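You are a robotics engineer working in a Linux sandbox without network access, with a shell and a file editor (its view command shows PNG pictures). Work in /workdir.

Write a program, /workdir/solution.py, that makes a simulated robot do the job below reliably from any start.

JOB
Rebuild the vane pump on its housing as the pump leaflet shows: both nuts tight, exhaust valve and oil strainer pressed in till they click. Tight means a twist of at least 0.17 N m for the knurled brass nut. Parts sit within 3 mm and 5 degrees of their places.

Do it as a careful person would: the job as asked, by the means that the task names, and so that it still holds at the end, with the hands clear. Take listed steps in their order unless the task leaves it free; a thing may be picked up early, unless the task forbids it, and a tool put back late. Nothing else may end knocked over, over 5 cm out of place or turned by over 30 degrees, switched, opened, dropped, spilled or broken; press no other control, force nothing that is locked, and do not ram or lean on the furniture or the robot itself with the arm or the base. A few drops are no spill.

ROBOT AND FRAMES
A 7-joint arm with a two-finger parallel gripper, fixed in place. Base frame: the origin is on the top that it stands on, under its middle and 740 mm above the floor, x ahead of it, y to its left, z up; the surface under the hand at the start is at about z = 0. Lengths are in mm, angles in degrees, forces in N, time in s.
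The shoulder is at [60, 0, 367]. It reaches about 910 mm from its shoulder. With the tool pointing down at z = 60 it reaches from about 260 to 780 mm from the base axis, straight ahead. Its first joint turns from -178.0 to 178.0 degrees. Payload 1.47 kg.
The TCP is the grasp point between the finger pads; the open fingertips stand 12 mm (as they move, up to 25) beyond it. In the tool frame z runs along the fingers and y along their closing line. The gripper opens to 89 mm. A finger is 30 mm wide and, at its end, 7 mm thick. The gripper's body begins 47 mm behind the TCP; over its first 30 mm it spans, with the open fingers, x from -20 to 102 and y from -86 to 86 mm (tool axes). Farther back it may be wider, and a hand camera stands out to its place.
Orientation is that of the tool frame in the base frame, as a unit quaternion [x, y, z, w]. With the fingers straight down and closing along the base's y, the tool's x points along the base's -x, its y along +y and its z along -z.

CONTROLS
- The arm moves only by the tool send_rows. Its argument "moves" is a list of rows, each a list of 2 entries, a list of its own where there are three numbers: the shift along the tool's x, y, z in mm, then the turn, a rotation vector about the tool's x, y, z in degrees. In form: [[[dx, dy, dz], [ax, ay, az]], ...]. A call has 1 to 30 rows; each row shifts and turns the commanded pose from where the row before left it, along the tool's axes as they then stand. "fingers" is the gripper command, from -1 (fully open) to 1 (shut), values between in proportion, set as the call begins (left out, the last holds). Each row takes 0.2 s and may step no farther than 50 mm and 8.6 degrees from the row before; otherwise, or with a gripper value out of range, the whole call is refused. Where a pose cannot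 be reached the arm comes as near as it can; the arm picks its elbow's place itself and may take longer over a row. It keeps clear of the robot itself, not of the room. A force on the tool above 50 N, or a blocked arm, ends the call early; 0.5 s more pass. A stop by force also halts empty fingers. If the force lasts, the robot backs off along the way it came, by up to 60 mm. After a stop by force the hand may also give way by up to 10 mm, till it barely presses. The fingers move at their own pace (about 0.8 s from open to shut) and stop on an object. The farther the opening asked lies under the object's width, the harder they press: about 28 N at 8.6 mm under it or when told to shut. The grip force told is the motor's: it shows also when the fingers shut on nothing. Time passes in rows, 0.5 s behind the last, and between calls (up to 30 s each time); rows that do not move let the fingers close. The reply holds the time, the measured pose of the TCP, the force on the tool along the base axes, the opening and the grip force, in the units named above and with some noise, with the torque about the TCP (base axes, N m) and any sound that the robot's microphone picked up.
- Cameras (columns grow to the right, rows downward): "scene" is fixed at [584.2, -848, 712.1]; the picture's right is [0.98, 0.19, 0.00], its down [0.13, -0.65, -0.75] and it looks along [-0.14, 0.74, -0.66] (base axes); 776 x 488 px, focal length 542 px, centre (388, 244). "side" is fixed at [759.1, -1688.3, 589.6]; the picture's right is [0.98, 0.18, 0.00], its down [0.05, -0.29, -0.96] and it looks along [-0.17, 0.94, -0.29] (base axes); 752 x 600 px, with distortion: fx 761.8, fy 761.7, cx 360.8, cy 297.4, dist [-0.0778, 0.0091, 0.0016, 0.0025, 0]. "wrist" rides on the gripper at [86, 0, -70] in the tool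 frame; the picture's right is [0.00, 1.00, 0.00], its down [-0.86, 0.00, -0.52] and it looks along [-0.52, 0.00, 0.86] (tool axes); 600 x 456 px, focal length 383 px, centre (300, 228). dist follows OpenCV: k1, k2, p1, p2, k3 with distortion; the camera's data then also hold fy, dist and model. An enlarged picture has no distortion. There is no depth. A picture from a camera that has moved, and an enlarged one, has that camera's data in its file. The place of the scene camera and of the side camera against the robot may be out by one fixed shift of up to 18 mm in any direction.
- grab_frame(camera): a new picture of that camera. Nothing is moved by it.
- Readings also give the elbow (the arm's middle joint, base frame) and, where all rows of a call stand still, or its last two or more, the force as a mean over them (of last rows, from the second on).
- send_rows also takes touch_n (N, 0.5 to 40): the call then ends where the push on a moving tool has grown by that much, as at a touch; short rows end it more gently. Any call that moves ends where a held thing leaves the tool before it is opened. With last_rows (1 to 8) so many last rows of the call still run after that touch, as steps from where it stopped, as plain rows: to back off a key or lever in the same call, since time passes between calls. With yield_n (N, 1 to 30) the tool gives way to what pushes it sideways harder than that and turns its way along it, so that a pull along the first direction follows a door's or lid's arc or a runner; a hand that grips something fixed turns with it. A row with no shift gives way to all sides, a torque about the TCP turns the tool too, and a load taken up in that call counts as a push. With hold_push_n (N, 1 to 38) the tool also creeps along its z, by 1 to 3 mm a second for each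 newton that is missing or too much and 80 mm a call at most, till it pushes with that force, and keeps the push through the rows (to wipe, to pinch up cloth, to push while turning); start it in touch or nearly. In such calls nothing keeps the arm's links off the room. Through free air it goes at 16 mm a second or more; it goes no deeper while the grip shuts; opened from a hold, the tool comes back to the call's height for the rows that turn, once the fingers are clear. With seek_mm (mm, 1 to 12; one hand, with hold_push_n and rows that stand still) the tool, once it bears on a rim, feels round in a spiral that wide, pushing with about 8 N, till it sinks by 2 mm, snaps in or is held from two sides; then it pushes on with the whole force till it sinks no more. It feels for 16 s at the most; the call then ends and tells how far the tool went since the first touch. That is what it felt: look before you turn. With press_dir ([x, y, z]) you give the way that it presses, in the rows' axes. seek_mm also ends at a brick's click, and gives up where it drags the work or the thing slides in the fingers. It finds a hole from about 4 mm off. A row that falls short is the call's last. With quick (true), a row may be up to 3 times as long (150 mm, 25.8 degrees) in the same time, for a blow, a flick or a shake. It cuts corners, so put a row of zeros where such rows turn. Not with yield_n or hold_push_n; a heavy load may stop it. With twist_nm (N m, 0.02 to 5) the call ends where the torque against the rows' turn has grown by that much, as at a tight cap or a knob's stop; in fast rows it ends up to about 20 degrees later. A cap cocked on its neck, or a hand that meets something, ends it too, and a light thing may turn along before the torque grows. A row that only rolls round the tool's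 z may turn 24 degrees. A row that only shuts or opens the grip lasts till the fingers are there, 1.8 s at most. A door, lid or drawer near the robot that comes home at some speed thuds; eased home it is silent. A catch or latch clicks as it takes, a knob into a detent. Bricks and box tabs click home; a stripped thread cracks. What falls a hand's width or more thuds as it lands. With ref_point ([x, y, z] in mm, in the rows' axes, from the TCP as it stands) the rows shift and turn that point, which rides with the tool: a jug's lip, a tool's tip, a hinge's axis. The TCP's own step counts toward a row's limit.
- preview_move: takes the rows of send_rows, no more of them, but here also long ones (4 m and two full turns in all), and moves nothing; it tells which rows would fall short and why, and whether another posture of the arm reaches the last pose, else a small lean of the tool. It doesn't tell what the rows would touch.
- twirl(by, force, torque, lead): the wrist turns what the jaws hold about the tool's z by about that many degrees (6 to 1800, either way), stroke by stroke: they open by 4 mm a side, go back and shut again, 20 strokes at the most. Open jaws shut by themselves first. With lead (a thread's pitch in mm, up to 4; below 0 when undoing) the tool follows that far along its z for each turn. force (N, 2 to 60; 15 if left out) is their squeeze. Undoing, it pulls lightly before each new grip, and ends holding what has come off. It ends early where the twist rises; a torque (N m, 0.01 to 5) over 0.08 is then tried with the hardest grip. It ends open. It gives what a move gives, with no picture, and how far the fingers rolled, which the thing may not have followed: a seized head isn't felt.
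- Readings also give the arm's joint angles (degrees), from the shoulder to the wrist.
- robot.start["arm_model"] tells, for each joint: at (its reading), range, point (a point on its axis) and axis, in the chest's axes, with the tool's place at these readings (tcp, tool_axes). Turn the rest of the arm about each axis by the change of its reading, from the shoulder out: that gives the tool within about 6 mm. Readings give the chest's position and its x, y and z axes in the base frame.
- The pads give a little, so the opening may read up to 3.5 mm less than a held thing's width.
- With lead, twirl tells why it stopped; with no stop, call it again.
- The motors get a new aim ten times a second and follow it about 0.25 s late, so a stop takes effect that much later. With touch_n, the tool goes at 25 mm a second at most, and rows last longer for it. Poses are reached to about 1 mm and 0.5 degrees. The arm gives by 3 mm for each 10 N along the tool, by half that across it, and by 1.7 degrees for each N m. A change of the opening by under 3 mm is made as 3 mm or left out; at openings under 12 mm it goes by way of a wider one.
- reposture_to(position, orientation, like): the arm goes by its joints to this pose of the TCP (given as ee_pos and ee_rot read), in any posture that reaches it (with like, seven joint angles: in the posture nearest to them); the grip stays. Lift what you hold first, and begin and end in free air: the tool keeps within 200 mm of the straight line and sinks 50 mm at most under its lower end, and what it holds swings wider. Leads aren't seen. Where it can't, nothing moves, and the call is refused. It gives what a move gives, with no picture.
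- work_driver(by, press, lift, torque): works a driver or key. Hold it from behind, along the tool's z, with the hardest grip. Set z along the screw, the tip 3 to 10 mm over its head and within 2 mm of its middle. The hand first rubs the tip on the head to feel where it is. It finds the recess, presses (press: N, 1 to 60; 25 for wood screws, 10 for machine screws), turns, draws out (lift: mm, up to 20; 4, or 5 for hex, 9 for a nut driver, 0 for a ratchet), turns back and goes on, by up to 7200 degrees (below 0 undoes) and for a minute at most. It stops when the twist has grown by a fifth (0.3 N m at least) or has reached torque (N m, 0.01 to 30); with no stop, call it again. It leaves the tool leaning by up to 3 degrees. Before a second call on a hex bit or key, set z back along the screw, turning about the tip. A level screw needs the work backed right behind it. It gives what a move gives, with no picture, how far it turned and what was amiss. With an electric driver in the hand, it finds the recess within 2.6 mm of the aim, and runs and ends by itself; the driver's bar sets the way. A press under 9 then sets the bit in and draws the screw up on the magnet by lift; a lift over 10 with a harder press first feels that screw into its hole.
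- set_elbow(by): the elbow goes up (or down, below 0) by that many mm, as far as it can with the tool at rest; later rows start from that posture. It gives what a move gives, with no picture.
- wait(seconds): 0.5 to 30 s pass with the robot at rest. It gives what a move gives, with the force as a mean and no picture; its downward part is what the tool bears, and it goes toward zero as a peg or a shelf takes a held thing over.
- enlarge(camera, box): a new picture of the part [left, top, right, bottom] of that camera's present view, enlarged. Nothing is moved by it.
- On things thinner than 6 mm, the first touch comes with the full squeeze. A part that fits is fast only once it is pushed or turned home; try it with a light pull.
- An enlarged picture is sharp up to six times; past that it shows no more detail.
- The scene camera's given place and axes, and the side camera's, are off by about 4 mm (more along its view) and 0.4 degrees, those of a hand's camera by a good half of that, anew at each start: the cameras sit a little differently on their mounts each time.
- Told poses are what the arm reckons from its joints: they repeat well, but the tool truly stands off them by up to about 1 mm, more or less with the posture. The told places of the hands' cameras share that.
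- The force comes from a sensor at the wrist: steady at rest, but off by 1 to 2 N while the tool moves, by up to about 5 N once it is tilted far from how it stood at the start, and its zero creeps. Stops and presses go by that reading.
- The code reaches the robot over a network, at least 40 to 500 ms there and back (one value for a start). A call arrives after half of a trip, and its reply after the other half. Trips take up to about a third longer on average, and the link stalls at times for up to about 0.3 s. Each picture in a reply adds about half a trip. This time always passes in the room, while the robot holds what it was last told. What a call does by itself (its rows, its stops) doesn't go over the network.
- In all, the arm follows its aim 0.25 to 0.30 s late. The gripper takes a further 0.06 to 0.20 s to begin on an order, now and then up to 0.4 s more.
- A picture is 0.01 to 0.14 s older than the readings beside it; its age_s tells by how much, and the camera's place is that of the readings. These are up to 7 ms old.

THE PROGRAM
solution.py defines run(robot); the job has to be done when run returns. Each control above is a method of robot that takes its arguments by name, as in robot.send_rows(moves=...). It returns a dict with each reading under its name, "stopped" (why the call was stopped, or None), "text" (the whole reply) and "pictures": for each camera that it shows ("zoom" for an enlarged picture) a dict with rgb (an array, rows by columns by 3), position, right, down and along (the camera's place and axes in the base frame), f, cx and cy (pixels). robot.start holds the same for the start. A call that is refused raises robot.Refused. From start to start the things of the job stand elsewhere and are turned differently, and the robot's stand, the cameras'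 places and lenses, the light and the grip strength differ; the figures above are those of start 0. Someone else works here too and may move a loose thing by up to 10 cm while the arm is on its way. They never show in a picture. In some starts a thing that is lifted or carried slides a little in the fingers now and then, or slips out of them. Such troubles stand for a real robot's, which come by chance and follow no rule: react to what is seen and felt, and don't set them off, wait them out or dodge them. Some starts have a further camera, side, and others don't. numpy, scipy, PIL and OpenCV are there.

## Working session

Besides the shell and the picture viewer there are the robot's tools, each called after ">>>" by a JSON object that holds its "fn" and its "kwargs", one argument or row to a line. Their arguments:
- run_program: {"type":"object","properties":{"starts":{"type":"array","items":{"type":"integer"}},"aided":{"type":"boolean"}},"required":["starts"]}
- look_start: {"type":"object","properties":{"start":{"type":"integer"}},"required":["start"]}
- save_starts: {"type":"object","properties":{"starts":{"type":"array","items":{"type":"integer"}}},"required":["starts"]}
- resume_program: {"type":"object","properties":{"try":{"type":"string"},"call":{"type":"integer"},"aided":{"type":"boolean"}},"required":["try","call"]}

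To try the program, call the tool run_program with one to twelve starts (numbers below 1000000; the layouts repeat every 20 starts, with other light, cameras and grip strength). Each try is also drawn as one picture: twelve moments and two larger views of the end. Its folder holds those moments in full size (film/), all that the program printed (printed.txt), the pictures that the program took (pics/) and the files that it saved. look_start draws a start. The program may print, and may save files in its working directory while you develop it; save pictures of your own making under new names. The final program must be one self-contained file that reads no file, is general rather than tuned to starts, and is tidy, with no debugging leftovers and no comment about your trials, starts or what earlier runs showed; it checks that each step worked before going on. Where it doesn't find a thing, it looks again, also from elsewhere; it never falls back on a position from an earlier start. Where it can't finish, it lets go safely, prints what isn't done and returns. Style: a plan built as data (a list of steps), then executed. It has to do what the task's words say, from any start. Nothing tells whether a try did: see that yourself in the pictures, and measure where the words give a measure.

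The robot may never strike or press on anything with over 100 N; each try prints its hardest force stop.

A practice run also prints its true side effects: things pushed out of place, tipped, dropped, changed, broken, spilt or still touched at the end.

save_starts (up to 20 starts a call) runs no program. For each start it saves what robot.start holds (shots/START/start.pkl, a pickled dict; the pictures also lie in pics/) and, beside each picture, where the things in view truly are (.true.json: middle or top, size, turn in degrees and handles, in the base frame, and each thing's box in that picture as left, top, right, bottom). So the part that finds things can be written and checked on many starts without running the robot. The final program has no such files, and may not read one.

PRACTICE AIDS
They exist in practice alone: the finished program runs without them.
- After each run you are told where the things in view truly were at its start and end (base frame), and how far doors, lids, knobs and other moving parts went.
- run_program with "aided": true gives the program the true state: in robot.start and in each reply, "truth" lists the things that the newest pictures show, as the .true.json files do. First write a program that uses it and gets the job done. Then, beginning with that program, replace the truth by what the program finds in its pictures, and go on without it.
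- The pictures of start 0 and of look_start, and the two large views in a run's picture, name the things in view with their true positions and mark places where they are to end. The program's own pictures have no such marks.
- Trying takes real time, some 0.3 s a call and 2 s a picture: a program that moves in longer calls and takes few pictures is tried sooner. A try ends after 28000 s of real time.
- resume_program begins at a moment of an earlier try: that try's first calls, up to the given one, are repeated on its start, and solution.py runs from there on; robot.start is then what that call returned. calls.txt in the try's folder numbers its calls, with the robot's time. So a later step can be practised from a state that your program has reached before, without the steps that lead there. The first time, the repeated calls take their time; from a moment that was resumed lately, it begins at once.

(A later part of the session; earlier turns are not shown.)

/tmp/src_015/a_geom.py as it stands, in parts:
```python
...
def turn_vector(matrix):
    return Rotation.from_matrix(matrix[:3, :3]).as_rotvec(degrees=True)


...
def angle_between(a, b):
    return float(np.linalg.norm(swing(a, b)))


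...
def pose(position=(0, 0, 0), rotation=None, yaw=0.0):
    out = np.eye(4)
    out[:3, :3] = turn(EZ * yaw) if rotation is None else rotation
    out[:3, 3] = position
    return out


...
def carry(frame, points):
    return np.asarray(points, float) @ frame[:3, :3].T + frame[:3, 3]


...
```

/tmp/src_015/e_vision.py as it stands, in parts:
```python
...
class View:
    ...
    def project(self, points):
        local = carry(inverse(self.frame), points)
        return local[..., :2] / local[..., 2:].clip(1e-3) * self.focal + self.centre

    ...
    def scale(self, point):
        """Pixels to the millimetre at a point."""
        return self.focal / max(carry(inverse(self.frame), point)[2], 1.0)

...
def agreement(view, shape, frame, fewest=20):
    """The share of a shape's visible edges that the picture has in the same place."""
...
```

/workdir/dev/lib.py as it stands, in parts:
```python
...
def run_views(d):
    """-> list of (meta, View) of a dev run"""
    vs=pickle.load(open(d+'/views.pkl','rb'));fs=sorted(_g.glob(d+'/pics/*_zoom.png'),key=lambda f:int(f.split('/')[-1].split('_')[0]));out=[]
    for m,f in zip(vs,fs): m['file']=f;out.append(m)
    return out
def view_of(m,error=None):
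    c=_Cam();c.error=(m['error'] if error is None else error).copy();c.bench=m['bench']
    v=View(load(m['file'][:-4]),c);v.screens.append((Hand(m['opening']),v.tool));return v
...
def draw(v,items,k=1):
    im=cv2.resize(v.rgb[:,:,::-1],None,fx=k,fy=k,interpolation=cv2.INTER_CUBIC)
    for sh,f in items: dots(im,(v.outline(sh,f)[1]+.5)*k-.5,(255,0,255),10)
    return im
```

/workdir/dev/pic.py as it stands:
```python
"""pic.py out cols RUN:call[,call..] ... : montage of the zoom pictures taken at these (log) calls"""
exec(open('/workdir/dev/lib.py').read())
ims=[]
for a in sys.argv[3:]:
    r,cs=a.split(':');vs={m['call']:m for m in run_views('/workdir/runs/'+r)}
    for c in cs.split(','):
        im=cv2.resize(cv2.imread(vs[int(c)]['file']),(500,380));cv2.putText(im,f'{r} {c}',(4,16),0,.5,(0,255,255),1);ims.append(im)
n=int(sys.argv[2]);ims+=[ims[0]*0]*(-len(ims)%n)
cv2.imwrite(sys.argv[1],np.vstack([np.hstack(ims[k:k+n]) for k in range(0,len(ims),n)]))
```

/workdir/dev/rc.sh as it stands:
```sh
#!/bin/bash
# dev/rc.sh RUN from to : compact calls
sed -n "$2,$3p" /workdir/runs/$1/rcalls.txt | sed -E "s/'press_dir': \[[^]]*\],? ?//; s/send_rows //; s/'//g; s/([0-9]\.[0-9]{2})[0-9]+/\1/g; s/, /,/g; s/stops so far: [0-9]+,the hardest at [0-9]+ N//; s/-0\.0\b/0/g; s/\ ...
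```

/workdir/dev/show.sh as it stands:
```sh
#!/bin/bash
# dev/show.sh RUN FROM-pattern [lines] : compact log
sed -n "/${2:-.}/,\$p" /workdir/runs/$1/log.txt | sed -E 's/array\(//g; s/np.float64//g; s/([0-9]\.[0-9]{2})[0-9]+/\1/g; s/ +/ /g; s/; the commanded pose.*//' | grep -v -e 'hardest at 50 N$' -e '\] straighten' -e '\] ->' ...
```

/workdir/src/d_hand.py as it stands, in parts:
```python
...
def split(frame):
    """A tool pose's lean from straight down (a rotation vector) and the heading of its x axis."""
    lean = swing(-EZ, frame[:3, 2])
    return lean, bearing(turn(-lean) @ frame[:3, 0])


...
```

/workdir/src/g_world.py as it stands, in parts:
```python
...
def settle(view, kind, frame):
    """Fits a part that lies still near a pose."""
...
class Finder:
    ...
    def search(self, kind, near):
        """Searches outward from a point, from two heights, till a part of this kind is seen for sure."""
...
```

View /workdir/v/m.png

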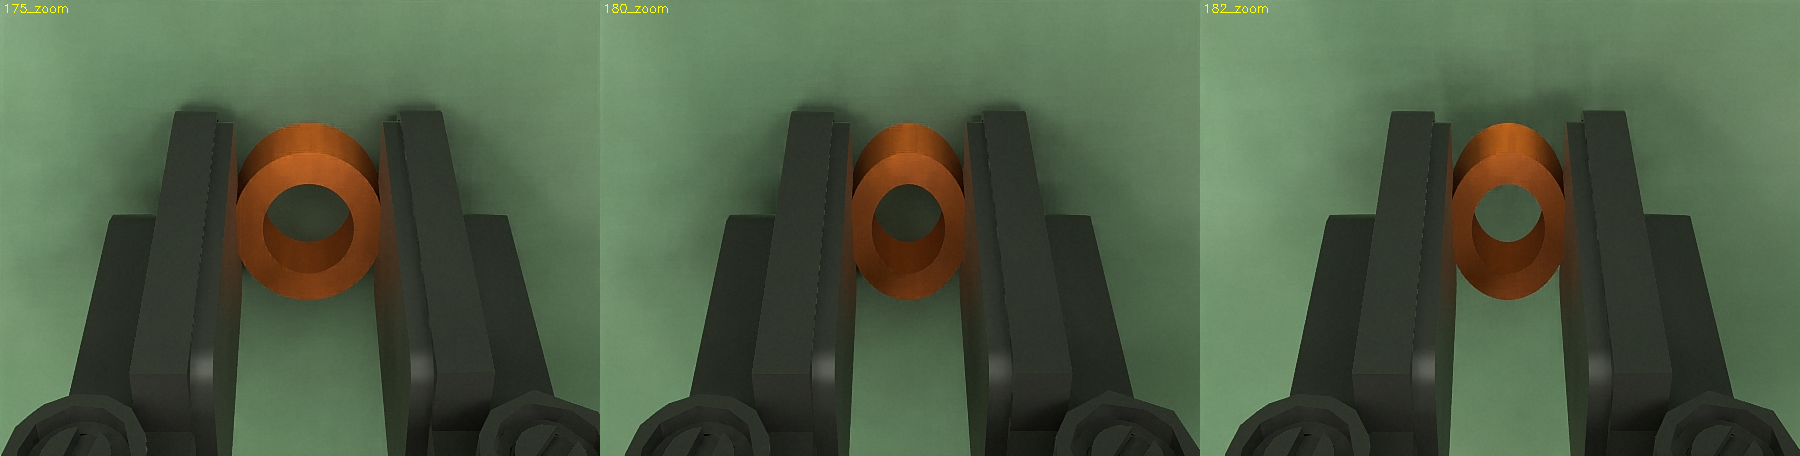

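```bash
cd /workdir; for d in runs/01[56]_start*; do if grep -q '===== exhaust' $d/log.txt; then echo "$d: $(sed -n '/===== exhaust/,$p' $d/log.txt | awk '/grasp/{b=""} /grasp|held|slid|lower|remedy|  down/{b=b"\n"$0} /  down/{print b; exit}' | sed -E 's/^\[[0-9]+ [0-9]+s\]//; s/ +/ /g; s/\[ /[/g; s/grasp exhaust valve 12//; s/(lower \[[^]]*\]).*/\1/; s/remedy ([a-z])[a-z_]+ ([0-9.]+).*/\1\2/; s/(down [-0-9.]+ \[[^]]*\]).*/\1/; s/(held \[[^]]*\]) \[[^]]*\]/\1/; s/([0-9]\.[0-9])[0-9]+/\1/g' | tr '\n' ' '| cut -c1-420)"; fi; done; python3 dev/pic.py v/m.png 3 016_start51:552,559,698
```

```text
runs/015_start21:    [4. 0. 18.9] pick 32.0 -35.2 place 10.3 -89.9  held [-0.3 0.0 -0.0] 0.7  slid? [0.5 0.0 -0.8] [0. -2.9 0.0] 0.9  lower [-0.1 -0.1 2.4 ]  down 1.1 [-0.1 -0.1 1.2 ] 
runs/015_start24:    [4. 0. 18.9] pick 16.0 19.0 place 26.3 -75.1  held [-0.1 0.0 0.0] 0.7  slid? [-0.1 0.0 0.1] [-0. -1.1 0.4 ] 0.7  lower [-0.1 0.5 2.4]  down 1.2 [-0.1 0.5 1.2] 
runs/015_start25:    [4. 0. 18.9] pick 24.0 -19.3 place 18.3 -74.7  held [-0.5 0.0 -0.0] 0.7  slid? [-0.3 0.0 -0.2] [-0. -0.6 0.0] 0.7  lower [0.2 -0.2 2.2]  down 1.0 [0.2 -0.2 1.0] 
runs/015_start28:    [4. 0. 18.9] pick 32.0 0.3 place 10.3 -45.1  held [-0.4 0. -0.0] 0.7  slid? [0.2 0.0 -0.7] [0. -3.0 0.1] 0.9  lower [0.3 -0.0 4.4]  w6.2  held [-0.2 0.0 -0.0] 0.6  slid? [-0.1 -0.0 0.3] [-0. -2.5 -0.0] 0.9  m6.3  w5.5  down 0.9 [0.1 -0.2 1.3 ] 
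runs/015_start29:    [0. 0. 18.9] pick 40.0 -59.8 place 2.3 -89.6  held [0.0 0. 0.1] 0.6  slid? [-0.1 0.0 0.5] [0. -4.3 0.0] 0.9  lower [0.1 -0.5 2.6]  w6.0  held [0.0 0.0 -0.1 ] 0.7  slid? [0.2 0.0 -0.3] [0. 0.3 -0. ] 0.8  m6.1  w6.0  > send_rows the tool went since the first touch: [0.3, 0.8, -0.5] | stopped in row 3: it sank and bears again, or is held from two sides; the commanded pose is now the measured one  s5.8  down 1.2 [-0.9
runs/015_start34:    [0. 0. 18.9] pick 40.0 -40.0 place 2.3 -90.0  held [-0.2 -0.0 0.0] 0.7  slid? [0.1 -0.0 -0.2] [-0. -4.8 -0.0] 0.9  lower [-0.0 -0.2 2.9]  w6.1  held [0.0 -0.0 -0.1] 0.7  slid? [0.3 -0.0 -0.4] [-0. 1.4 0.0] 0.8  m6.8  w5.6  down 1.0 [-0.1 1.0 0.6 ] 
runs/015_start36:    [4. 0. 18.9] pick 32.0 -35.1 place 10.3 -89.7  held [0.2 -0.0 0.0] 0.2  slid? [0. -0.0 2.3] [-0. -1.5 -0.0] 0.9  lower [0.3 0.7 5.0]  w6.8  held [0.0 -0.0 -0.1] 0.9  m7.1  w6.4  s6.2  w5.9  s5.7  down 1.1 [-0.4 -2.7 1.0] 
runs/016_start40:    [4. 0. 18.9] pick 32.0 -41.0 place 10.3 -89.5  held [-0.1 0.0 0.0] 0.6  slid? [0.1 0.0 -0.2] [0. -2.6 0.0] 0.8  lower [0.2 -0.6 2.2]  down 1.0 [0.2 -0.6 1.0] 
runs/016_start42:    [0. 0. 18.9] pick 40.0 152.6 place 2.3 -45.1  held [-0.5 -0.0 -0.0] 0.7  slid? [-0.2 -0.0 -0.1] [0. -4.8 -0. ] 0.9  lower [0.1 -0.1 2.5]  w5.9  held [0.0 -0.0 -0.1] 0.7  slid? [0.2 -0.0 -0.4] [0. 2.5 0.0] 0.9  m6.4  w6.7  > send_rows the tool went since the first touch: [0.9, -1.7, 0.0] | stopped in row 3: it sank and bears again, or is held from two sides; the commanded pose is now the measured one  s5.6  down 1.
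runs/016_start43:    [0. 0. 18.9] pick 24.0 1.7 place 18.3 75.2  held [-0.4 -0.0 -0.0] 0.5  slid? [-0.2 0.0 -0.1] [-0. -1.3 0.2] 0.6  lower [-0.2 0.0 3.8 ]  w6.2  held [0.0 0.0 0.0] 0.8  m6.6  w5.8  down 1.2 [-0.1 0.0 1.2] 
runs/016_start47: 
runs/016_start50:    [0. 0. 18.9] pick 40.0 -40.2 place 2.3 -89.8  held [-0.0 -0. 0.0] 0.6  slid? [-0.1 0.0 0.5] [0. -4.9 0. ] 0.9  lower [0.3 -0.3 3.0]  w6.4  held [0.0 0.0 -0.1] 0.7  slid? [-0.0 0.0 -0.1] [-0. 3.3 -0. ] 0.7  m6.5  w6.6  s6.0  down 0.9 [-0.5 0.6 0.8] 
runs/016_start51:    [0. 0. 18.9] pick 24.0 -36.0 place 18.3 -44.9  held [0.5 0.0 0.2] 0.4  slid? [-0.5 0.0 1.7] [0. -0.6 0.0] 0.8  lower [-0.0 0.1 5.4]  w7.0  held [-0.2 0. 0.0] 0.9  m7.0  w6.4  > send_rows the tool went since the first touch: [-0.6, -0.8, 1.1] | stopped in row 3: it sank and bears again, or is held from two sides; the commanded pose is now the measured one  s8.0  w6.5  s7.3  down 1.2 [2.8 -4.1 1.4] 
runs/016_start55:    [0. 0. 18.9] pick 32.0 -93.7 place 10.3 90.3  held [-0. -0.0 0.0] 0.6  slid? [-0.1 0.0 -0.1 ] [0. 2.9 -0.0] 0.6  lower [-0.3 -0.2 4.2]  w5.9  held [-0.0 -0.0 -0.0] 0.6  slid? [0.1 -0.0 -0.3] [-0. 2.8 0.0] 0.8  m6.5  w5.8  down 1.2 [-0.3 -0.1 0.9] 
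```

View /workdir/v/m.png

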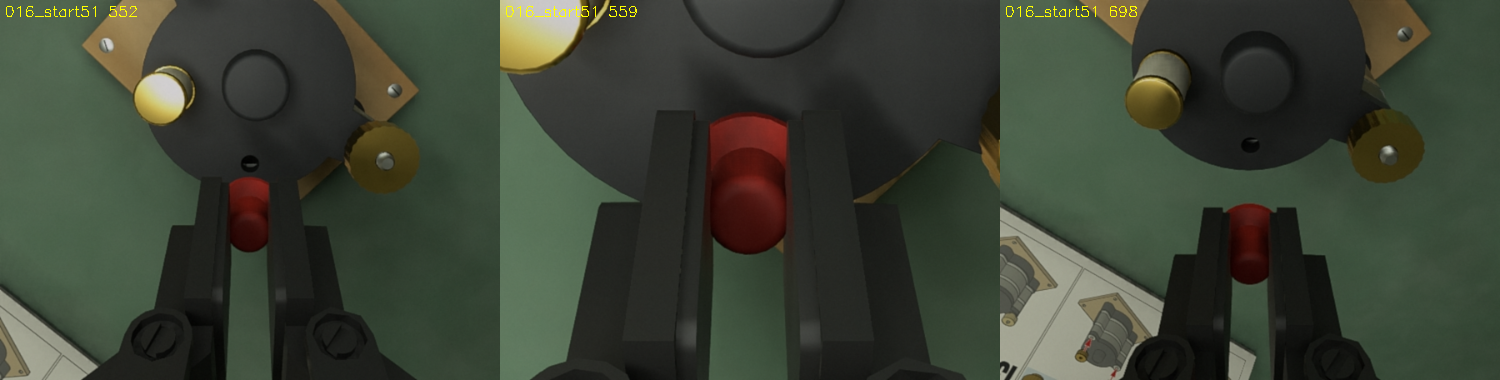

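```bash
cd /workdir; cat dev/lib.py; sed -n '/^def edge_offsets\|^def fit/,/^def best_matches/p' src/e_vision.py | head -90; grep -n '^def \|^class ' src/e_vision.py; for r in 016_start42 016_start50 016_start40 016_start55; do sed -n '/===== exhaust/,$p' runs/$r/log.txt | grep -E 'grasp|held|hover' | tail -4 | cut -c1-100; done
```

```text
import glob as _g, pickle, json, time, sys
for _f in sorted(_g.glob('/workdir/src/[a-z]_*.py')): exec(compile(open(_f).read(),_f,'exec'))
def load(name):
    p=json.load(open(name+'.json'));p={k:(np.array(v) if isinstance(v,list) else v) for k,v in p.items()};p['rgb']=cv2.imread(name+'.png')[:,:,::-1].copy();return p
def dots(im,uv,c=(0,255,255),r=14):
    for u in uv:
        if abs(u).max()<5000: cv2.circle(im,tuple(np.int32(u*16)),r,c,-1,cv2.LINE_AA,4)
np.set_printoptions(precision=2,suppress=True,linewidth=200)
KINDS={k.name:k for k in list(globals().values()) if isinstance(k,Kind)}
class _Cam: pass
def run_views(d):
    """-> list of (meta, View) of a dev run"""
    vs=pickle.load(open(d+'/views.pkl','rb'));fs=sorted(_g.glob(d+'/pics/*_zoom.png'),key=lambda f:int(f.split('/')[-1].split('_')[0]));out=[]
    for m,f in zip(vs,fs): m['file']=f;out.append(m)
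    return out
def view_of(m,error=None):
    c=_Cam();c.error=(m['error'] if error is None else error).copy();c.bench=m['bench']
    v=View(load(m['file'][:-4]),c);v.screens.append((Hand(m['opening']),v.tool));return v
def bench_of(m):
    b=Bench(np.array([60.,0,367]));b.pump,b.tray,b.leaflet=m['pump'],m['tray'],m['leaflet']
    b.loose=[Part(KINDS[n],f) for n,f in m['loose']];b.fitted=[Part(KINDS[n],f) for n,f in m['fitted']];return b
def note(*a): print(*[round(float(x),2) if isinstance(x,(float,np.floating)) else x for x in a])
def draw(v,items,k=1):
    im=cv2.resize(v.rgb[:,:,::-1],None,fx=k,fy=k,interpolation=cv2.INTER_CUBIC)
    for sh,f in items: dots(im,(v.outline(sh,f)[1]+.5)*k-.5,(255,0,255),10)
    return im
def fit(views, shape, frame, slack, reach=2.0, camera_slack=None):
    """Moves a shape's pose till its edges lie on those of the pictures.

    slack says how far the pose may be out: six sizes (shift, turn) in base axes, or a matrix
    with such a change in each column. With camera_slack, the camera's error is fitted too.
    """
    slack = np.diag(slack) if np.ndim(slack) == 1 else slack
    basis = np.zeros((12, 12))
    basis[:6, :6] = slack
    if camera_slack is not None:
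        basis[6:, 6:] = np.diag(camera_slack)
    total = np.zeros(12)
    span = np.clip(reach * views[0].scale(frame[:3, 3]), 3, 45)
    for pixels in np.append(np.geomspace(span, 2.5, 3 + int(np.log2(span))), 2.5):
        parts = [edge_equations(view, shape, frame, pixels) for view in views]
        rows, offsets, weights = (np.concatenate(column) for column in zip(*parts))
        rows, step = rows @ basis, np.zeros(12)
        for width in np.geomspace(pixels / 2, max(0.6, pixels / 8), 5):
            trust = weights / (1 + ((offsets - rows @ step) / width) ** 2) / (1 + width) ** 2
            step = np.linalg.solve(rows.T * trust @ rows + np.eye(12), rows.T * trust @ offsets - total)
        total += step
        frame = nudged(frame, (basis @ step)[:6])
        views[0].camera.error += (basis @ step)[6:]
    return frame


def agreement(view, shape, frame, fewest=20):
    """The share of a shape's visible edges that the picture has in the same place."""
    points, pixels, normals = view.outline(shape, frame)
    if len(points) == 0:
        return 0.0
    near = max(1.0, 0.25 * view.scale(frame[:3, 3]))
    offsets, weights = view.edge_offsets(pixels, normals, 2 * near + 1)
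    return float(((abs(offsets) < near) * np.minimum(3 * weights, 1)).sum() / max(len(points), fewest))


def best_matches(view, shape, frames, span, count=3):
3:def log_colour(rgb):
9:class Camera:
19:class View:
121:def edge_equations(view, shape, frame, reach):
134:def fit(views, shape, frame, slack, reach=2.0, camera_slack=None):
160:def agreement(view, shape, frame, fewest=20):
170:def best_matches(view, shape, frames, span, count=3):
199:def circle_centres(view, radii, height, count=6):
222:def blob_centres(view, tint, radius, count=6):
236:def colour_share(view, shape, tint, frame):
244:def match_region(view, mask, inside, outside, around, span):
264:def find_tray(view, around, span):
270:def find_base(view, around, span):
276:def find_leaflet(view, around, span):
[603 1568s] hover [515.17  92.2   10.29] [ 0.16  0.07 -0.01] 0.93
[611 1588s] held [-0.51 -0.01 -0.08] [-0. -0.  0.] 0.79
[623 1605s] held [ 0.03 -0.02 -0.15] [-0.  0. -0.] 0.73
[634 1626s]   > send_rows the tool went since the first touch: [0.9, -1.7, 0.0] | stopped in row 3: 
[529 1388s] grasp exhaust valve 12 [ 0.    0.   18.92] pick 40.0 -40.27 place 2.3 -89.85
[530 1388s] hover [ 419.7  -318.3    10.31] [-0.05 -0.01 -0.  ] 0.74
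[538 1407s] held [-0.04 -0.    0.09] [-0. -0.  0.] 0.61
[550 1423s] held [ 0.02  0.01 -0.14] [-0.  0. -0.] 0.74
[474 1161s] held [ 0.21 -0.04  0.08] [-0.    0.    0.07] 0.22
[487 1188s] grasp exhaust valve 12 [ 4.    0.   18.92] pick 32.0 -41.08 place 10.3 -89.56
[488 1188s] hover [ 390.05 -378.25   10.3 ] [-0.13  0.11  0.  ] 0.85
[495 1203s] held [-0.18  0.02  0.01] [-0.   -0.01 -0.  ] 0.69
[574 1684s] grasp exhaust valve 12 [ 0.    0.   18.92] pick 32.0 -93.75 place 10.3 90.3
[575 1684s] hover [ 391.48 -246.35   10.27] [ 0.21  0.32 -0.  ] 0.78
[583 1705s] held [-0.   -0.01  0.04] [ 0.    0.01 -0.  ] 0.64
[592 1721s] held [-0.05 -0.04 -0.03] [ 0.  0. -0.] 0.64
```

```bash
cd /workdir; cat > /tmp/v1.py <<'E'
exec(open('/workdir/dev/lib.py').read())
ims=[]
def crop(v,f,k=5):
    im=draw(v,[(VALVE.shape,f)],k);c=np.int32(v.project(carry(f,VALVE.shape.middle))*k);h=int(17*v.scale(f[:3,3])*k)
    im=cv2.copyMakeBorder(im,h,h,h,h,0)[c[1]:c[1]+2*h,c[0]:c[0]+2*h];return cv2.resize(np.uint8(255*(im/255.)**.6),(380,380),interpolation=cv2.INTER_AREA)
for r,c0,c,off in (('016_start42',603,611,0),('016_start50',530,538,0),('016_start40',488,495,4),('016_start55',575,583,0)):
    vs={m['call']:m for m in run_views('runs/'+r)};v=view_of(vs[c])
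    f=pose(carry(v.tool,(off,0,18.92))-EZ*12)
    f=fit([v],VALVE.shape,f,(.5,.5,.3,.01,.01,.01),1);g=fit([v],VALVE.shape,f,(1,1,.3,5,5,.01),1)
    print(r,agreement(v,VALVE.shape,f),agreement(v,VALVE.shape,g),turn_vector(g))
    w=view_of(vs[c0]);p=[x for n,x in vs[c0]['loose'] if n==VALVE.name][0];p=settle(w,VALVE,p).frame
    q=fit([w],VALVE.shape,p,(1,1,.3,5,5,5),1);print('   hover lean',angle_between(EZ,q[:3,2]),agreement(w,VALVE.shape,p),agreement(w,VALVE.shape,q))
    ims.append(np.vstack([crop(v,f),crop(w,p)]))
cv2.imwrite('v/m.png',np.hstack(ims))
E
python3 /tmp/v1.py
```

```text
016_start42 0.6666666865348816 0.9772727489471436 [3.92 2.97 0.02]
   hover lean 41.7135833517355 0.9308346509933472 0.9091061353683472
016_start50 0.5 0.9018268585205078 [ 5.03 -0.13 -0.01]
   hover lean 41.674147296467105 0.7391829490661621 0.7447904944419861
016_start40 0.795918345451355 0.918367326259613 [ 2.32 -0.29 -0.  ]
   hover lean 43.319426627260086 0.8522943258285522 0.9110941290855408
016_start55 0.6664533019065857 0.8245614171028137 [ 2.56  1.59 -0.02]
   hover lean 44.735366955913065 0.7815749645233154 0.8126010298728943
```

View /workdir/v/m.png

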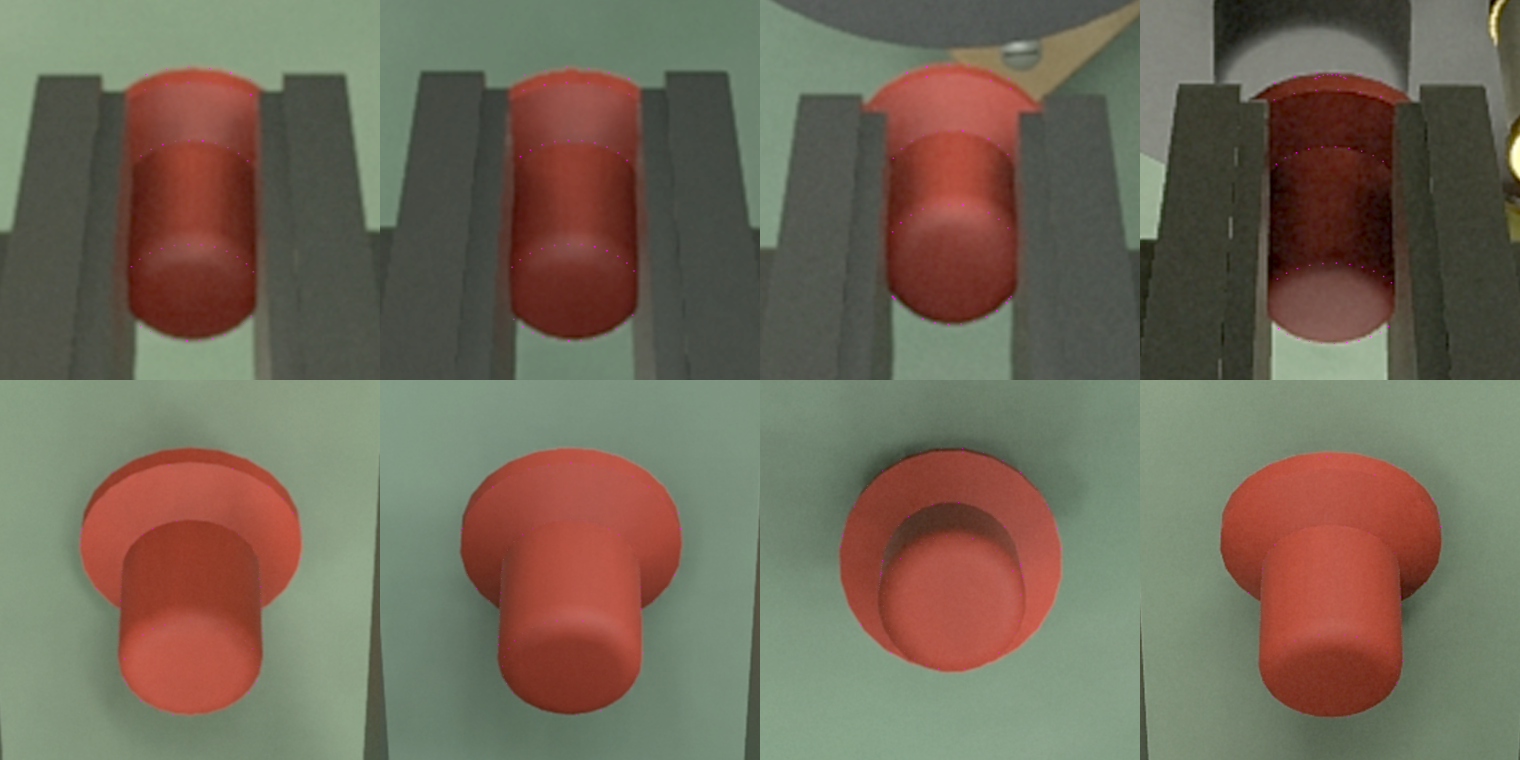

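```bash
cd /workdir; for k in 'oil str' 'exhaust'; do echo $k; for d in runs/01[56]_start*; do if grep -q "===== $k" $d/log.txt; then python3 - "$d" "$k" <<'E'
import sys,re
t=open(sys.argv[1]+'/log.txt').read().split('===== '+sys.argv[2])[1].split('=====')[0]
m=re.search(r'  down (\S+)',t)
if m:
    h=float(m[1])+4.6;u=t[m.end():].split('push')
    b=[[float(x) for x in re.findall(r'-?\d+\.\d*',l.split('bear')[1])] for l in u[0].split('\n') if 'bear [' in l]
    print(sys.argv[1][5:],round(h,1),' '.join(f'{h+x[2]:.1f}@{x[8]:.0f}' for x in b),u[1].split('\n')[0][-6:])
E
fi; done; done
```

```text
oil str
015_start21 3.6 1.8@4 1.6@8 1.6@13 1.0@20 0.2@24 6 True
015_start24 3.5 2.0@3 1.5@8 1.3@13 0.2@18 7 True
015_start25 4.4 1.4@3 1.2@8 1.1@13 0.7@18 -0.5@20 -2.3@22  False
015_start28 4.2 1.9@0 0.8@6 0.8@10 0.7@18 0.6@22 0.5@29 0.4@34 0.4@39 0.4@41 0.4@42  False
015_start29 3.5 1.6@2 1.4@8 1.2@12 0.4@18 7 True
015_start34 4.5 2.4@0 2.1@5 1.6@13 1.4@17 1.0@21 -0.7@23 6 True
015_start36 4.2 2.0@-0 1.3@5 1.2@10 0.9@16 0.4@20 -0.3@26 0 True
016_start40 3.7 1.3@0 0.5@7 0.3@12 -0.9@18 -1.4@24 -1.5@29 -1.6@38 -1.7@40 -1.7@44  False
016_start42 5.9 3.5@0 1.7@1 1.5@7 1.4@11 1.4@15 0.5@20 0.4@26 0.4@30 0.4@36 0.4@37 0.3@41 0.3@41 0.2@44 6 True
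016_start43 3.9 1.7@3 1.6@8 1.5@12 0.8@18 0.1@20 -1.4@22 -4.2@21  False
016_start47 3.7 1.7@1 1.4@7 1.3@12 0.7@17 -0.4@19 6 True
016_start50 2.8 0.2@0 -0.2@5 -0.1@13 -0.2@18 -0.4@22 -1.5@28 8 True
016_start51 5.8 3.9@-0 1.8@2 1.6@7 1.5@11 1.1@15 -0.3@20 5 True
016_start55 3.8 1.8@2 1.6@8 1.5@13 0.7@19 -0.7@20 -1.5@23 -1.6@29 -1.6@36 -1.7@40 -1.7@40 -1.7@42  False
exhaust
015_start21 5.8 5.3@4 4.1@7 1.1@8 6 True
015_start24 5.8 5.4@6 4.1@8 3.0@13 -0.1@10 7 True
015_start25 5.7 5.5@5 4.3@8 3.1@12 0.5@11 6 True
015_start28 5.5 5.0@10 3.6@13 0.0@10 5 True
015_start29 5.8 5.0@7 4.3@13 3.3@13 2.2@19 -1.2@15 5 True
015_start34 5.6 5.3@10 4.6@16 3.1@19 -0.8@15 5 True
015_start36 5.8 5.4@10 4.1@14 3.1@17 2.4@20 -0.0@18 5 True
016_start40 5.6 5.1@6 3.7@9 2.9@12 -0.4@11 6 True
016_start42 5.6 5.1@6 3.4@9 3.1@12 0.4@11 6 True
016_start43 5.8 5.3@13 4.0@16 3.5@21 -0.2@19 6 True
016_start50 5.6 4.9@6 4.2@10 2.9@14 2.1@17 -1.3@15 5 True
016_start51 5.9 5.5@8 4.2@10 3.8@14 3.4@18 3.0@22 2.6@26 2.3@33 2.2@36 1.9@38 1.8@42  False
016_start55 5.8 5.1@13 3.9@14 3.4@18 -0.2@14 7 True
```

```bash
cd /workdir; for d in 015_start25 015_start28 016_start40 016_start43 016_start55 016_start42; do echo $d; sed -n '/===== oil/,/===== exh/p' runs/$d/log.txt | grep -E 'grasp|push|press|heard' | tail -4 | cut -c1-130; done; dev/show.sh 016_start40 '===== oil' 100 | grep -E 'bear|held|lower' | head -24
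```

```text
015_start25
[398 1095s] grasp oil strainer 18 [-11.     0.    16.69] pick 56.0 -71.42 place 34.0 0.21
[414 1127s] push -2.15 [-1.1  0.7 21.7] 17.7 False
[427 1152s]   > send_rows heard: snap
[427 1152s] press 114.73 [-5.6  1.9 23.1] True
015_start28
[429 1236s] grasp oil strainer 18 [ 8.    0.   19.99] pick 32.0 139.13 place 58.0 -60.19
[450 1281s] push 0.82 [-3.8 -1.2 42.1] 17.9 False
[463 1307s]   > send_rows heard: snap
[463 1307s] press 114.81 [-6.7 -4.4 22.9] True
016_start40
[423 1073s] grasp oil strainer 18 [ 4.    0.   21.19] pick 24.0 -106.42 place 66.0 -119.56
[442 1105s] push -1.16 [-0.2  0.7 43.5] 18.0 False
[455 1128s]   > send_rows heard: snap
[455 1128s] press 114.82 [-8.4  2.3 28. ] True
016_start43
[559 1439s] grasp oil strainer 18 [-11.    0.   16.7] pick 56.0 24.87 place 34.0 0.26
[576 1470s] push -4.12 [-0.1  0.3 21.3] 16.7 False
[590 1493s]   > send_rows heard: snap
[590 1493s] press 114.42 [-6.4  0.9 26.8] True
016_start55
[412 1276s] grasp oil strainer 18 [-4.    0.   21.19] pick 24.0 70.71 place 66.0 -14.7
[433 1322s] push -1.37 [ 0.8 -0.6 42. ] 18.0 False
[447 1354s]   > send_rows heard: snap
[447 1354s] press 114.54 [-6.   3.2 27.1] True
016_start42
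[543 1449s] grasp oil strainer 18 [-8.    0.   20.42] pick 40.0 52.61 place 50.0 29.83
[566 1492s]   > send_rows heard: snap
[566 1492s] push -0.06 [-2.7 -1.4 44.5] 17.6 True
[568 1496s]   > send_rows heard: pop
[431 1087s] held [-0.28 0.11 -0.07] [-0. -0.01 -0.29] 0.87
[433 1092s] lower [-0.2 -0.2 0.22] [-0.1 0.3 0.3] False
[434 1094s] bear [ 0.2 0.1 -2.4] [ 0.42 0.39 -2.62] [0. 0.3 0.5] 18.0
[435 1095s] bear [ 0.4 0. -3.2] [ 0.32 0.38 -5.12] [-0.5 0.7 7. ] 18.0
[436 1097s] bear [ 0.5 -0.2 -3.4] [ 0.06 0.46 -7.62] [-0.3 0.7 12.4] 18.0
[437 1098s] bear [ 0.9 -0.1 -4.6] [ -0.23 0.65 -10.12] [-0.9 0. 18.5] 18.0
[438 1100s] bear [ 0.8 -0.1 -5.1] [ -0.79 0.7 -12.62] [-0.6 0.1 23.5] 18.0
[439 1101s] bear [ 1. -0.2 -5.2] [ -1.26 0.76 -15.12] [-1.5 0.8 29.1] 18.0
[440 1102s] bear [ 1. 0. -5.3] [ -1.94 0.96 -17.62] [-1. 0.9 37.6] 18.0
[441 1104s] bear [ 1. 0. -5.4] [ -2.56 1.06 -19.03] [ 0.2 0.6 40.3] 18.0
[442 1105s] bear [ 1. 0. -5.4] [ -3.04 1.14 -19.85] [-0.2 0.7 43.5] 18.0
[451 1122s] bear [ 0.3 0. -0.1] [ 0.02 0. -2.5 ] [-1.7 0.3 5.5] 0.0
[452 1124s] bear [ 1. -0.2 -0.5] [-0.33 0.04 -5. ] [-4.3 1.1 12.4] 0.0
[453 1125s] bear [ 0.8 -0.2 -0.6] [-1.35 0.27 -7.5 ] [-3.8 1.6 16.3] 0.0
[454 1126s] bear [ 1.3 0.1 -1. ] [ -2.2 0.56 -10. ] [-3.9 2.5 20.4] 0.0
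[455 1128s] bear [-0.2 0.1 -1.8] [ -3.32 0.81 -12.5 ] [-8.4 2.3 28. ] 0.0
[474 1161s] held [ 0.21 -0.04 0.08] [-0. 0. 0.07] 0.22
[476 1167s] lower [ 0.45 -0.48 -0.05] [0.5 0. 0.6] True
[495 1203s] held [-0.18 0.02 0.01] [-0. -0.01 -0. ] 0.69
[497 1208s] lower [ 0.28 -0.66 2.22] [ 0.3 -0.1 0.2] True
[498 1210s] bear [ 0.1 0. -0.5] [ 0.04 -0.01 -2.5 ] [-1.8 -0.1 5.7] 11.6
[499 1211s] bear [ 0.2 0.3 -1.9] [-0.23 -0.02 -5. ] [-3.1 -0.1 9. ] 11.6
[500 1212s] bear [-0.1 0.2 -2.7] [-0.7 -0.19 -7.5 ] [-2.7 -0.2 11.5] 11.6
[501 1214s] bear [-0.3 0.3 -6. ] [ -0.98 -0.31 -10. ] [-2.6 0.1 11. ] 11.6
```

```bash
cd /workdir; dev/show.sh 016_start46 '===== short rotor' 400 | grep -v -e sight -e '] pump' -e 'worm \[' | awk '/noway/{n++; if(n>4)next} {print}' | head -34; echo; dev/show.sh 016_start57 '===== green' 400 | grep -v -e sight -e '] pump' -e 'worm \[' | awk '/noway/{n++; if(n>3)next} {print}' | head -40
```

```text
[286 622s] ===== short rotor
[286 622s] fetch False
[287 625s] noway [ 50.76 257.93 71.28] ([-15.95, -1.22, 0. ]), 94.36) [ 92.6 9.96 -0.25 157.32 -1.08 28.71 -1.02] [ 27.9 -4.1 18.4 159.5 0.3 16.3 8.8]
[289 630s] grasp short rotor 54 [ 0. 0. 15.06] pick 16.0 84.36 place 16.0 -50.08
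[290 630s] hover [ 51.31 252.59 7.9 ] [ 0.24 -1.2 -0. ] 0.96
[293 636s] gripped 44.4 1.1 [-1.1 0. 4.9] err [-0.45 0.41 1.06]
[294 638s] TROUBLE the fingers did not close on the short rotor as they should
[296 641s] fetch False
[296 641s] noway [ 46.13 318.57 296.82] ([-8.86, 1.56, 0. ]), 80.0) [ 91.49 -20.27 -0.14 140.87 1.85 68.23 10.51] [ 50.3 11.1 37.1 157.3 -11.6 30.6 13.9]
[296 641s] noway [ 76.25 307.61 296.82] ([-7.79, 4.5 , 0. ]), 60.00) [ 84.81 -23.16 -0.35 143.31 3.86 68.07 22.74] [ 50.3 11.1 37.1 157.3 -11.6 30.6 13.9]
[296 641s] noway [ 14.07 318.57 296.82] ([-8.86, -1.56, 0. ]), 99.99) [ 98.38 -19.48 0.03 140.18 -0.26 68.29 -1.51] [ 50.3 11.1 37.1 157.3 -11.6 30.6 13.9]
[300 646s] saw short rotor [ 78.59 190.3 7.9 ] 0 0.0 0.59
[303 650s] verify short rotor [ 78.86 189.69 7.89] 0 0.0 0.6 True
[303 650s] saw short rotor [ 78.86 189.69 7.89] 0 0.0 1.6
[304 650s] restage 0 []
[304 650s] TROUBLE the hand cannot get at the short rotor
[304 650s] fetch False
[308 672s] saw short rotor [ 78.14 192.18 10.55] 0 5.04 0.64
[311 677s] verify short rotor [ 78.3 189.68 7.9 ] 0 0.0 0.64 True
[311 677s] saw short rotor [ 78.3 189.68 7.9 ] 0 0.0 1.64
[312 677s] restage 0 []
[312 677s] TROUBLE the hand cannot get at the short rotor
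[312 677s] fetch False
[318 699s] saw short rotor [ 79.2 190.44 7.9 ] 0 0.0 0.65
[321 705s] verify short rotor [ 78.8 189.81 7.89] 0 0.0 0.61 True
[321 705s] saw short rotor [ 78.8 189.81 7.89] 0 0.0 1.61
[322 705s] restage 0 []
[322 705s] TROUBLE the hand cannot get at the short rotor
[322 705s] fetch False
[325 724s] saw short rotor [ 78.42 189.99 7.9 ] 0 0.0 0.62
[328 728s] verify short rotor [ 78.49 190.71 7.88] 0 0.0 0.71 True
[328 728s] saw short rotor [ 78.49 190.71 7.88] 0 0.0 1.71
[329 728s] restage 0 []
[329 728s] TROUBLE the hand cannot get at the short rotor

[252 559s] ===== green vane
[252 559s] fetch False
[255 562s] verify green vane [ 237.3 -498.04 2.5 ] 1 0.0 0.58 False
[255 562s] saw green vane [ 237.95 -499.66 6.81] 1 26.79 0.63
[258 565s] verify green vane [ 284.91 -452.87 15.65] 0 0.0 0.64 True
[258 565s] saw green vane [ 284.91 -452.87 15.65] 0 0.0 1.64
[259 565s] restage 0 []
[259 565s] TROUBLE the hand cannot get at the green vane
[259 565s] fetch False
[262 594s] verify green vane [ 237.41 -498.1 4.34] 1 11.12 0.56 True
[262 594s] saw green vane [ 237.41 -498.1 4.34] 1 11.12 1.56
[263 594s] restage 1 []
[263 594s] TROUBLE the hand cannot get at the green vane
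[263 594s] fetch False
[266 615s] saw green vane [ 284.92 -452.94 15.65] 0 0.0 0.77
[266 615s] saw green vane [ 236.94 -498.83 5.98] 1 25.4 0.67
[269 620s] verify green vane [ 284.73 -453.06 15.65] 0 0.0 0.77 True
[269 620s] saw green vane [ 284.73 -453.06 15.65] 0 0.0 1.77
[270 620s] restage 0 []
[270 620s] TROUBLE the hand cannot get at the green vane
[270 620s] fetch False
[273 648s] verify green vane [ 237.11 -498.11 2.51] 1 0.0 0.78 False
[273 648s] saw green vane [ 237.11 -498.11 2.51] 1 0.0 0.78
[276 651s] verify green vane [ 237.57 -497.96 3.72] 1 23.3 0.76 False
[276 651s] saw green vane [ 238.18 -498.93 5.8 ] 1 24.04 0.77
[279 658s] verify green vane [ 237.46 -498.68 2.49] 1 0.0 0.67 True
[279 658s] saw green vane [ 237.46 -498.68 2.49] 1 0.0 1.67
[280 658s] restage 1 [1]
[283 698s] grasp green vane 20 [12.5 0. 22.43] pick 32.0 -79.71 place 32.0 -99.71
[284 698s] hover [ 237.59 -498.05 2.49] [0.13 0.63 0. ] 0.7
[287 704s] alight 29.7 [0. 0.1 0.4]
[288 705s] alight 29.7 [0.1 0. 0.3]
[289 706s] alight 29.6 [-0.4 1.1 2.7]
[290 709s] gripped 20.0 28.1 [-0.3 0.6 2.6] err [-0.43 -0.74 -0.43]
[294 714s] held [-0.87 0.03 -0.15] [ 0. 0.02 -0.03] 0.67
[296 720s] lower [ 0.19 -0.27 2.9 ] [-0.1 0. 0.5] True
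[301 726s] saw green vane [ 30.16 -516.62 2.5 ] 1 0.0 0.97
[304 731s] verify green vane [ 30.01 -516.78 2.52] 1 0.0 0.85 True
[304 731s] saw green vane [ 30.01 -516.78 2.52] 1 0.0 1.85
[305 731s] restage 1 [0]
```

```bash
cd /workdir; W=250 dev/rc.sh 016_start42 564 571; grep -l 'heard: pop' runs/*/log.txt; grep -h -o 'heard: [a-z, ]*' runs/01[4-6]*/log.txt | sort | uniq -c; dev/show.sh 016_start58 '===== green' 900 | grep -v -e sight -e '] pump' -e 'worm \[' -e saw -e alight | awk '/noway/{n++; if(n>3)next} {print}' | sed -n '9,75p' | cut -c1-150
```

```text
564 {rows: 4,sum: [0.7,0.1,1.5,0,0,0]} [450.3,285.3,117.1] [0.1,1.1,41.2] [-0.54,0.57,0.03] 17.6 24.7 [23.9,67.5,20.7,54.5,-11.1,110.3,12.4] 
565 {rows: 4,sum: [0.1,0,0.9,0,0,0]} [450.3,285.3,117.1] [1.1,0.2,41.1] [-0.55,0.57,0.08] 17.6 26.2 [23.9,67.4,20.7,54.7,-11.1,110.2,12.5] 
566 {rows: 4,sum: [0.2,0.1,0.8,0,0,0]} [449.9,285.3,117] [-1,-1,44.7] [-0.47,0.12,0.16] 17.6 25.6 [23.7,66.3,20.7,56.5,-11.3,108.9,12.7] heard: snap
567 {rows: 3,sum: [-5.4,0,-7.9,0,0,0]} [449.9,285.3,117] [-0.9,0.3,26.2] [-0.37,-0.01,0.14] 17.6 26 [23.8,66.4,20.7,56.3,-11.2,109,12.7] 
568 {fingers: 0.37,rows: 3,sum: [0,0,0,0,0,0]} [450,285.3,117] [1.7,0.3,0.5] [-0.05,0.15,0.03] 27.5 0 [23.8,66.2,20.6,56.5,-11.2,108.8,12.7] heard: pop
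569 {rows: 8,sum: [-48.6,0.4,-41.7,0,0,0]} [447.8,281.7,168.6] [1.5,0.5,0.3] [-0.07,0.16,0.05] 27.5 0 [23.1,61,21.1,57.8,-9.8,113.4,12.8] 
570 enlarge {camera: wrist,box: [124,14,465,273]} 
571 preview_move {rows: 20,sum: [-29.9,28.4,-51.7,41,20.3,106.2]} every row is in reach
runs/016_start42/log.txt
      1 heard: pop
     33 heard: snap
      8 heard: thud 
[321 665s] fetch True
[325 672s] verify green vane [ 361.76 -267.27 7.65] 0 0.0 0.81 True
[327 678s] grasp green vane 5 [ 8. 0. 19.5] pick 8.0 -110.44 place 8.0 -44.55
[328 678s] hover [ 361.97 -267.27 7.65] [ 0.21 -0. -0. ] 0.99
[331 685s] gripped 5.3 26.6 [ 0.2 -0.3 0. ] err [ 1.03 -0.04 -0.32]
[334 689s] > send_rows heard: thud | stopped in row 6: the held thing left the tool
[334 689s] TROUBLE the green vane has left the fingers
[342 701s] fetch True
[345 704s] verify green vane [260.94 -17.36 10. ] 2 0.0 0.0 True
[351 713s] verify green vane [ 361.84 -144.42 10.5 ] 1 0.0 0.67 False
[355 721s] verify green vane [ 428.11 -383.12 2.5 ] 1 0.0 0.62 True
[356 721s] restage 1 [1]
[361 748s] grasp green vane 20 [ 0. 0. 21.49] pick 0.0 43.14 place 0.0 -16.86
[362 748s] hover [ 428.26 -382.73 2.5 ] [0.15 0.39 0. ] 0.95
[367 757s] gripped 20.1 25.6 [-0.1 0.3 0.4] err [ 0.49 0.13 -0.85]
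[371 762s] held [-0.28 -0. -0.09] [-0. -0. 0.06] 0.5
[373 767s] lower [ 0.61 -0.18 2.6 ] [0.3 0.1 0.7] True
[381 777s] verify green vane [ 258.74 -384.88 2.5 ] 1 0.0 0.73 False
[384 781s] verify green vane [ 258.8 -384.85 2.5 ] 1 0.0 0.75 True
[385 781s] restage 1 [0]
[385 781s] noway [ 276.13 -389.96 70.44] ([18.12, 61.38, -0. ]), 163.55) [-41.63 66.6 -6.46 70. -22.26 101.57 156.6 ] [-38.4 8.7 -17. 132.1 -9.4 42.2 
[385 781s] noway [ 276.13 -389.96 70.44] ([18.12, 61.38, -0. ]), 163.55) [-41.63 66.6 -6.46 70. -22.26 101.57 156.6 ] [-38.4 8.7 -17. 132.1 -9.4 42.2 
[385 781s] noway [ 276.13 -389.96 70.44] ([18.12, 61.38, -0. ]), 163.55) [-41.63 66.6 -6.46 70. -22.26 101.57 156.6 ] [-38.4 8.7 -17. 132.1 -9.4 42.2 
[388 805s] grasp green vane 0 [ 7.47 -19.69 25.93] pick 20.0 -15.0 place 20.0 -15.0
[389 805s] hover [ 258.83 -383.79 2.5 ] [0.02 1.06 0. ] 0.88
[395 816s] shoved [ 9.84 36.71 0. ] [10.1 37. 0. ] [ 0.2 0.1 -0.3]
[403 827s] verify green vane [ 268.29 -350.6 2.52] 1 0.0 0.87 True
[404 827s] restage 1 [1]
[408 867s] grasp green vane 20 [ 8. 0. 21.49] pick 0.0 -15.09 place 0.0 164.91
[409 867s] hover [ 268.01 -350.5 2.52] [-0.28 0.09 0. ] 0.99
[415 876s] gripped 20.1 24.5 [-0.5 0.4 3. ] err [-0.06 -0.29 -0.63]
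[416 879s] TROUBLE there is no clear way for the arm
[422 889s] held [-0.43 0.12 -0.14] [0. 0. 0.15] 0.63
[424 894s] lower [-0.09 0.06 2.82] [0. 0.4 0.2] True
[429 900s] fetch False
[432 904s] verify green vane [ 418.28 -371.84 2.51] 1 0.0 0.79 True
[433 904s] restage 1 [1]
[435 938s] grasp green vane 20 [ 0. 0. 21.49] pick 0.0 165.34 place 0.0 45.34
[436 938s] hover [ 418.71 -371.85 2.51] [ 0.43 -0.01 -0. ] 0.99
[442 948s] gripped 20.1 27.5 [-0.5 0.4 2.6] err [ 0.12 -0.92 -0.63]
[448 961s] held [-0.23 -0. -0.09] [-0. -0. 0.11] 0.5
[450 966s] lower [ 0.5 -0.02 2.34] [-0. -0.3 0.4] True
[458 975s] verify green vane [ 288.47 -395.46 2.51] 1 0.0 0.87 True
[459 975s] restage 1 [0]
[462 992s] grasp green vane 20 [-12.5 0. 22.1] pick 64.0 -134.25 place 26.0 -50.0
[463 992s] hover [ 287.71 -395.85 2.52] [-0.76 -0.39 0. ] 0.72
[469 1002s] gripped 20.1 25.5 [0.4 0.6 3.2] err [ 0.37 -0.6 -0.95]
[473 1010s] held [ 0.15 -0. 0.06] [ 0. 0. -0.01] 0.5
[475 1015s] lower [-0.05 0.75 1.5 ] [0. 0. 0.8] True
[484 1028s] verify green vane [ 421.14 -368.74 7.64] 0 0.0 0.75 True
[487 1034s] grasp green vane 5 [ 8. 0. 19.5] pick 8.0 40.08 place 8.0 -44.55
[488 1034s] hover [ 421.7 -368.67 7.64] [0.57 0.07 0. ] 1.0
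[491 1041s] gripped 4.9 26.2 [ 0.2 -0.3 -0.3] err [-0.08 -0.46 0.4 ]
[495 1048s] held [-0.31 0.04 -0.07] [-0. -0. 0.05] 0.88
[497 1054s] lower [-0.52 0.09 0.35] [0.3 0.2 0.3] False
[497 1054s] down 0.36 [-0.52 0.09 0.35] [0.3 0.2 0.3]
[500 1058s] ===== green vane
[500 1058s] fetch False
[503 1062s] verify green vane [ 358.59 -143.14 7.64] 0 0.0 0.72 False
[506 1065s] verify green vane [ 358.41 -143.04 7.64] 0 0.0 0.72 False
[509 1068s] verify green vane [ 361.81 -144.3 10.5 ] 1 0.0 0.71 False
[512 1072s] verify green vane [ 361.8 -144.21 10.61] 1 8.02 0.72 False
[515 1078s] verify green vane [ 362.02 -144.38 10.91] 1 6.63 0.68 True
[516 1078s] restage 1 [1]
[519 1115s] grasp green vane 15.3 [11. 0. 23.84] pick 4.17 60.48 place 5.17 80.0
[523 1121s] > send_rows stopped in row 2: the force on the tool passed its limit at 50 N (the readings are from after the stop)
[523 1121s] gripped 0.0 10.7 [-2.5 0.8 8.8] err [ 0.18 -0.39 2.37]
```

```bash
cd /workdir; W=200 dev/rc.sh 016_start58 519 526; dev/show.sh 016_start58 '^.523' 900 | grep -v -e sight -e '] pump' | head -16 | cut -c1-150;  python3 dev/pic.py v/m.png 3 016_start58:515,520,509 016_start57:258,279 016_start46:303
```

```text
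519 {rows: 16,sum: [-20.5,-11.7,115.6,-8.4,7.8,-100.5]} [355.1,-153.2,79.6] [0.1,-0.2,0.5] [0.05,0.03,0.02] 20.9 0.1 [-29.3,10.6,1.1,160,-3.9,5.1,-84.9] 
520 enlarge {camera: wrist,box: [202,141,379,276]} 
521 {rows: 5,sum: [-0.2,-2.4,33.6,0,0,0]} [354,-153.4,45.5] [0.1,-0.4,0.4] [0.07,0.04,0.02] 20.9 0 [-27.6,19.6,-1,158.4,-5.1,-2.3,-84] 
522 {touch_n: 4,rows: 7,sum: [0,-0.5,11.2,0,0,0]} [354.9,-153.7,35.5] [0.1,-0.1,0.5] [0.03,0.03,0.02] 20.9 0.1 [-27.2,22.3,-1.4,157.5,-5.2,-4.2,-83.9] 
523 {fingers: 0.88,rows: 6,sum: [0,0,0,0,0,0]} [354.8,-154.1,36.9] [-2.4,0.4,9.2] [0.14,0.05,0.04] 0 10.7 [-27.5,22,-1.2,157.7,-5.2,-4.1,-83.9] stopped in row 2: the force on the tool passed its limit
524 {fingers: 0.52,rows: 7,sum: [0,0,0,0,0,0]} [354.6,-153.8,37] [0.1,-0.2,0.6] [0.03,0.03,0.02] 21.3 0.1 [-27.6,21.9,-1.1,157.7,-5.3,-4,-83.9] 
525 {fingers: 0.52,rows: 3,sum: [0,0,0,0,0,0]} [354.6,-153.8,37] [0,-0.2,0.5] [0.03,0.01,0.02] 21.3 0.2 [-27.6,21.9,-1.1,157.7,-5.3,-4,-83.9] 
526 {rows: 13,sum: [0,9.4,-124.7,0,0,0]} [355.2,-153.9,160.4] [0,-0.3,0.2] [0.05,0.01,0.02] 21.3 0 [-31.6,-8.9,4.5,160.4,1.4,24.1,-89] 
[523 1121s] > send_rows stopped in row 2: the force on the tool passed its limit at 50 N (the readings are from after the stop)
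[523 1121s] gripped 0.0 10.7 [-2.5 0.8 8.8] err [ 0.18 -0.39 2.37]
[524 1124s] TROUBLE the fingers did not close on the green vane as they should
[526 1128s] fetch False
[529 1131s] noway [295.97 72.99 296.82] ([-8.86, -1.56, 0. ]), 99.99) [ 23.17 -43.89 1.43 158.2 -8.34 68.1 -72.54] [-22.1 -20.2 14.7 142.2 -4.8 57.5 -
[536 1140s] saw green vane [ 376.07 -152. 10.5 ] 1 0.0 0.96
[539 1144s] verify green vane [ 375.92 -151.98 10.5 ] 1 0.0 0.85 True
[539 1144s] saw green vane [ 375.92 -151.98 10.5 ] 1 0.0 1.85
[540 1144s] restage 1 []
[540 1144s] TROUBLE the hand cannot get at the green vane
[540 1144s] fetch False
[543 1177s] saw green vane [ 375.6 -151.37 10.5 ] 1 0.0 1.0
[546 1182s] verify green vane [ 375.69 -151.79 10.5 ] 1 0.0 0.8 False
[546 1182s] saw green vane [ 375.69 -151.79 10.5 ] 1 0.0 0.8
[549 1185s] verify green vane [ 375.63 -151.87 10.5 ] 1 0.0 0.83 True
[549 1185s] saw green vane [ 375.63 -151.87 10.5 ] 1 0.0 1.83
```

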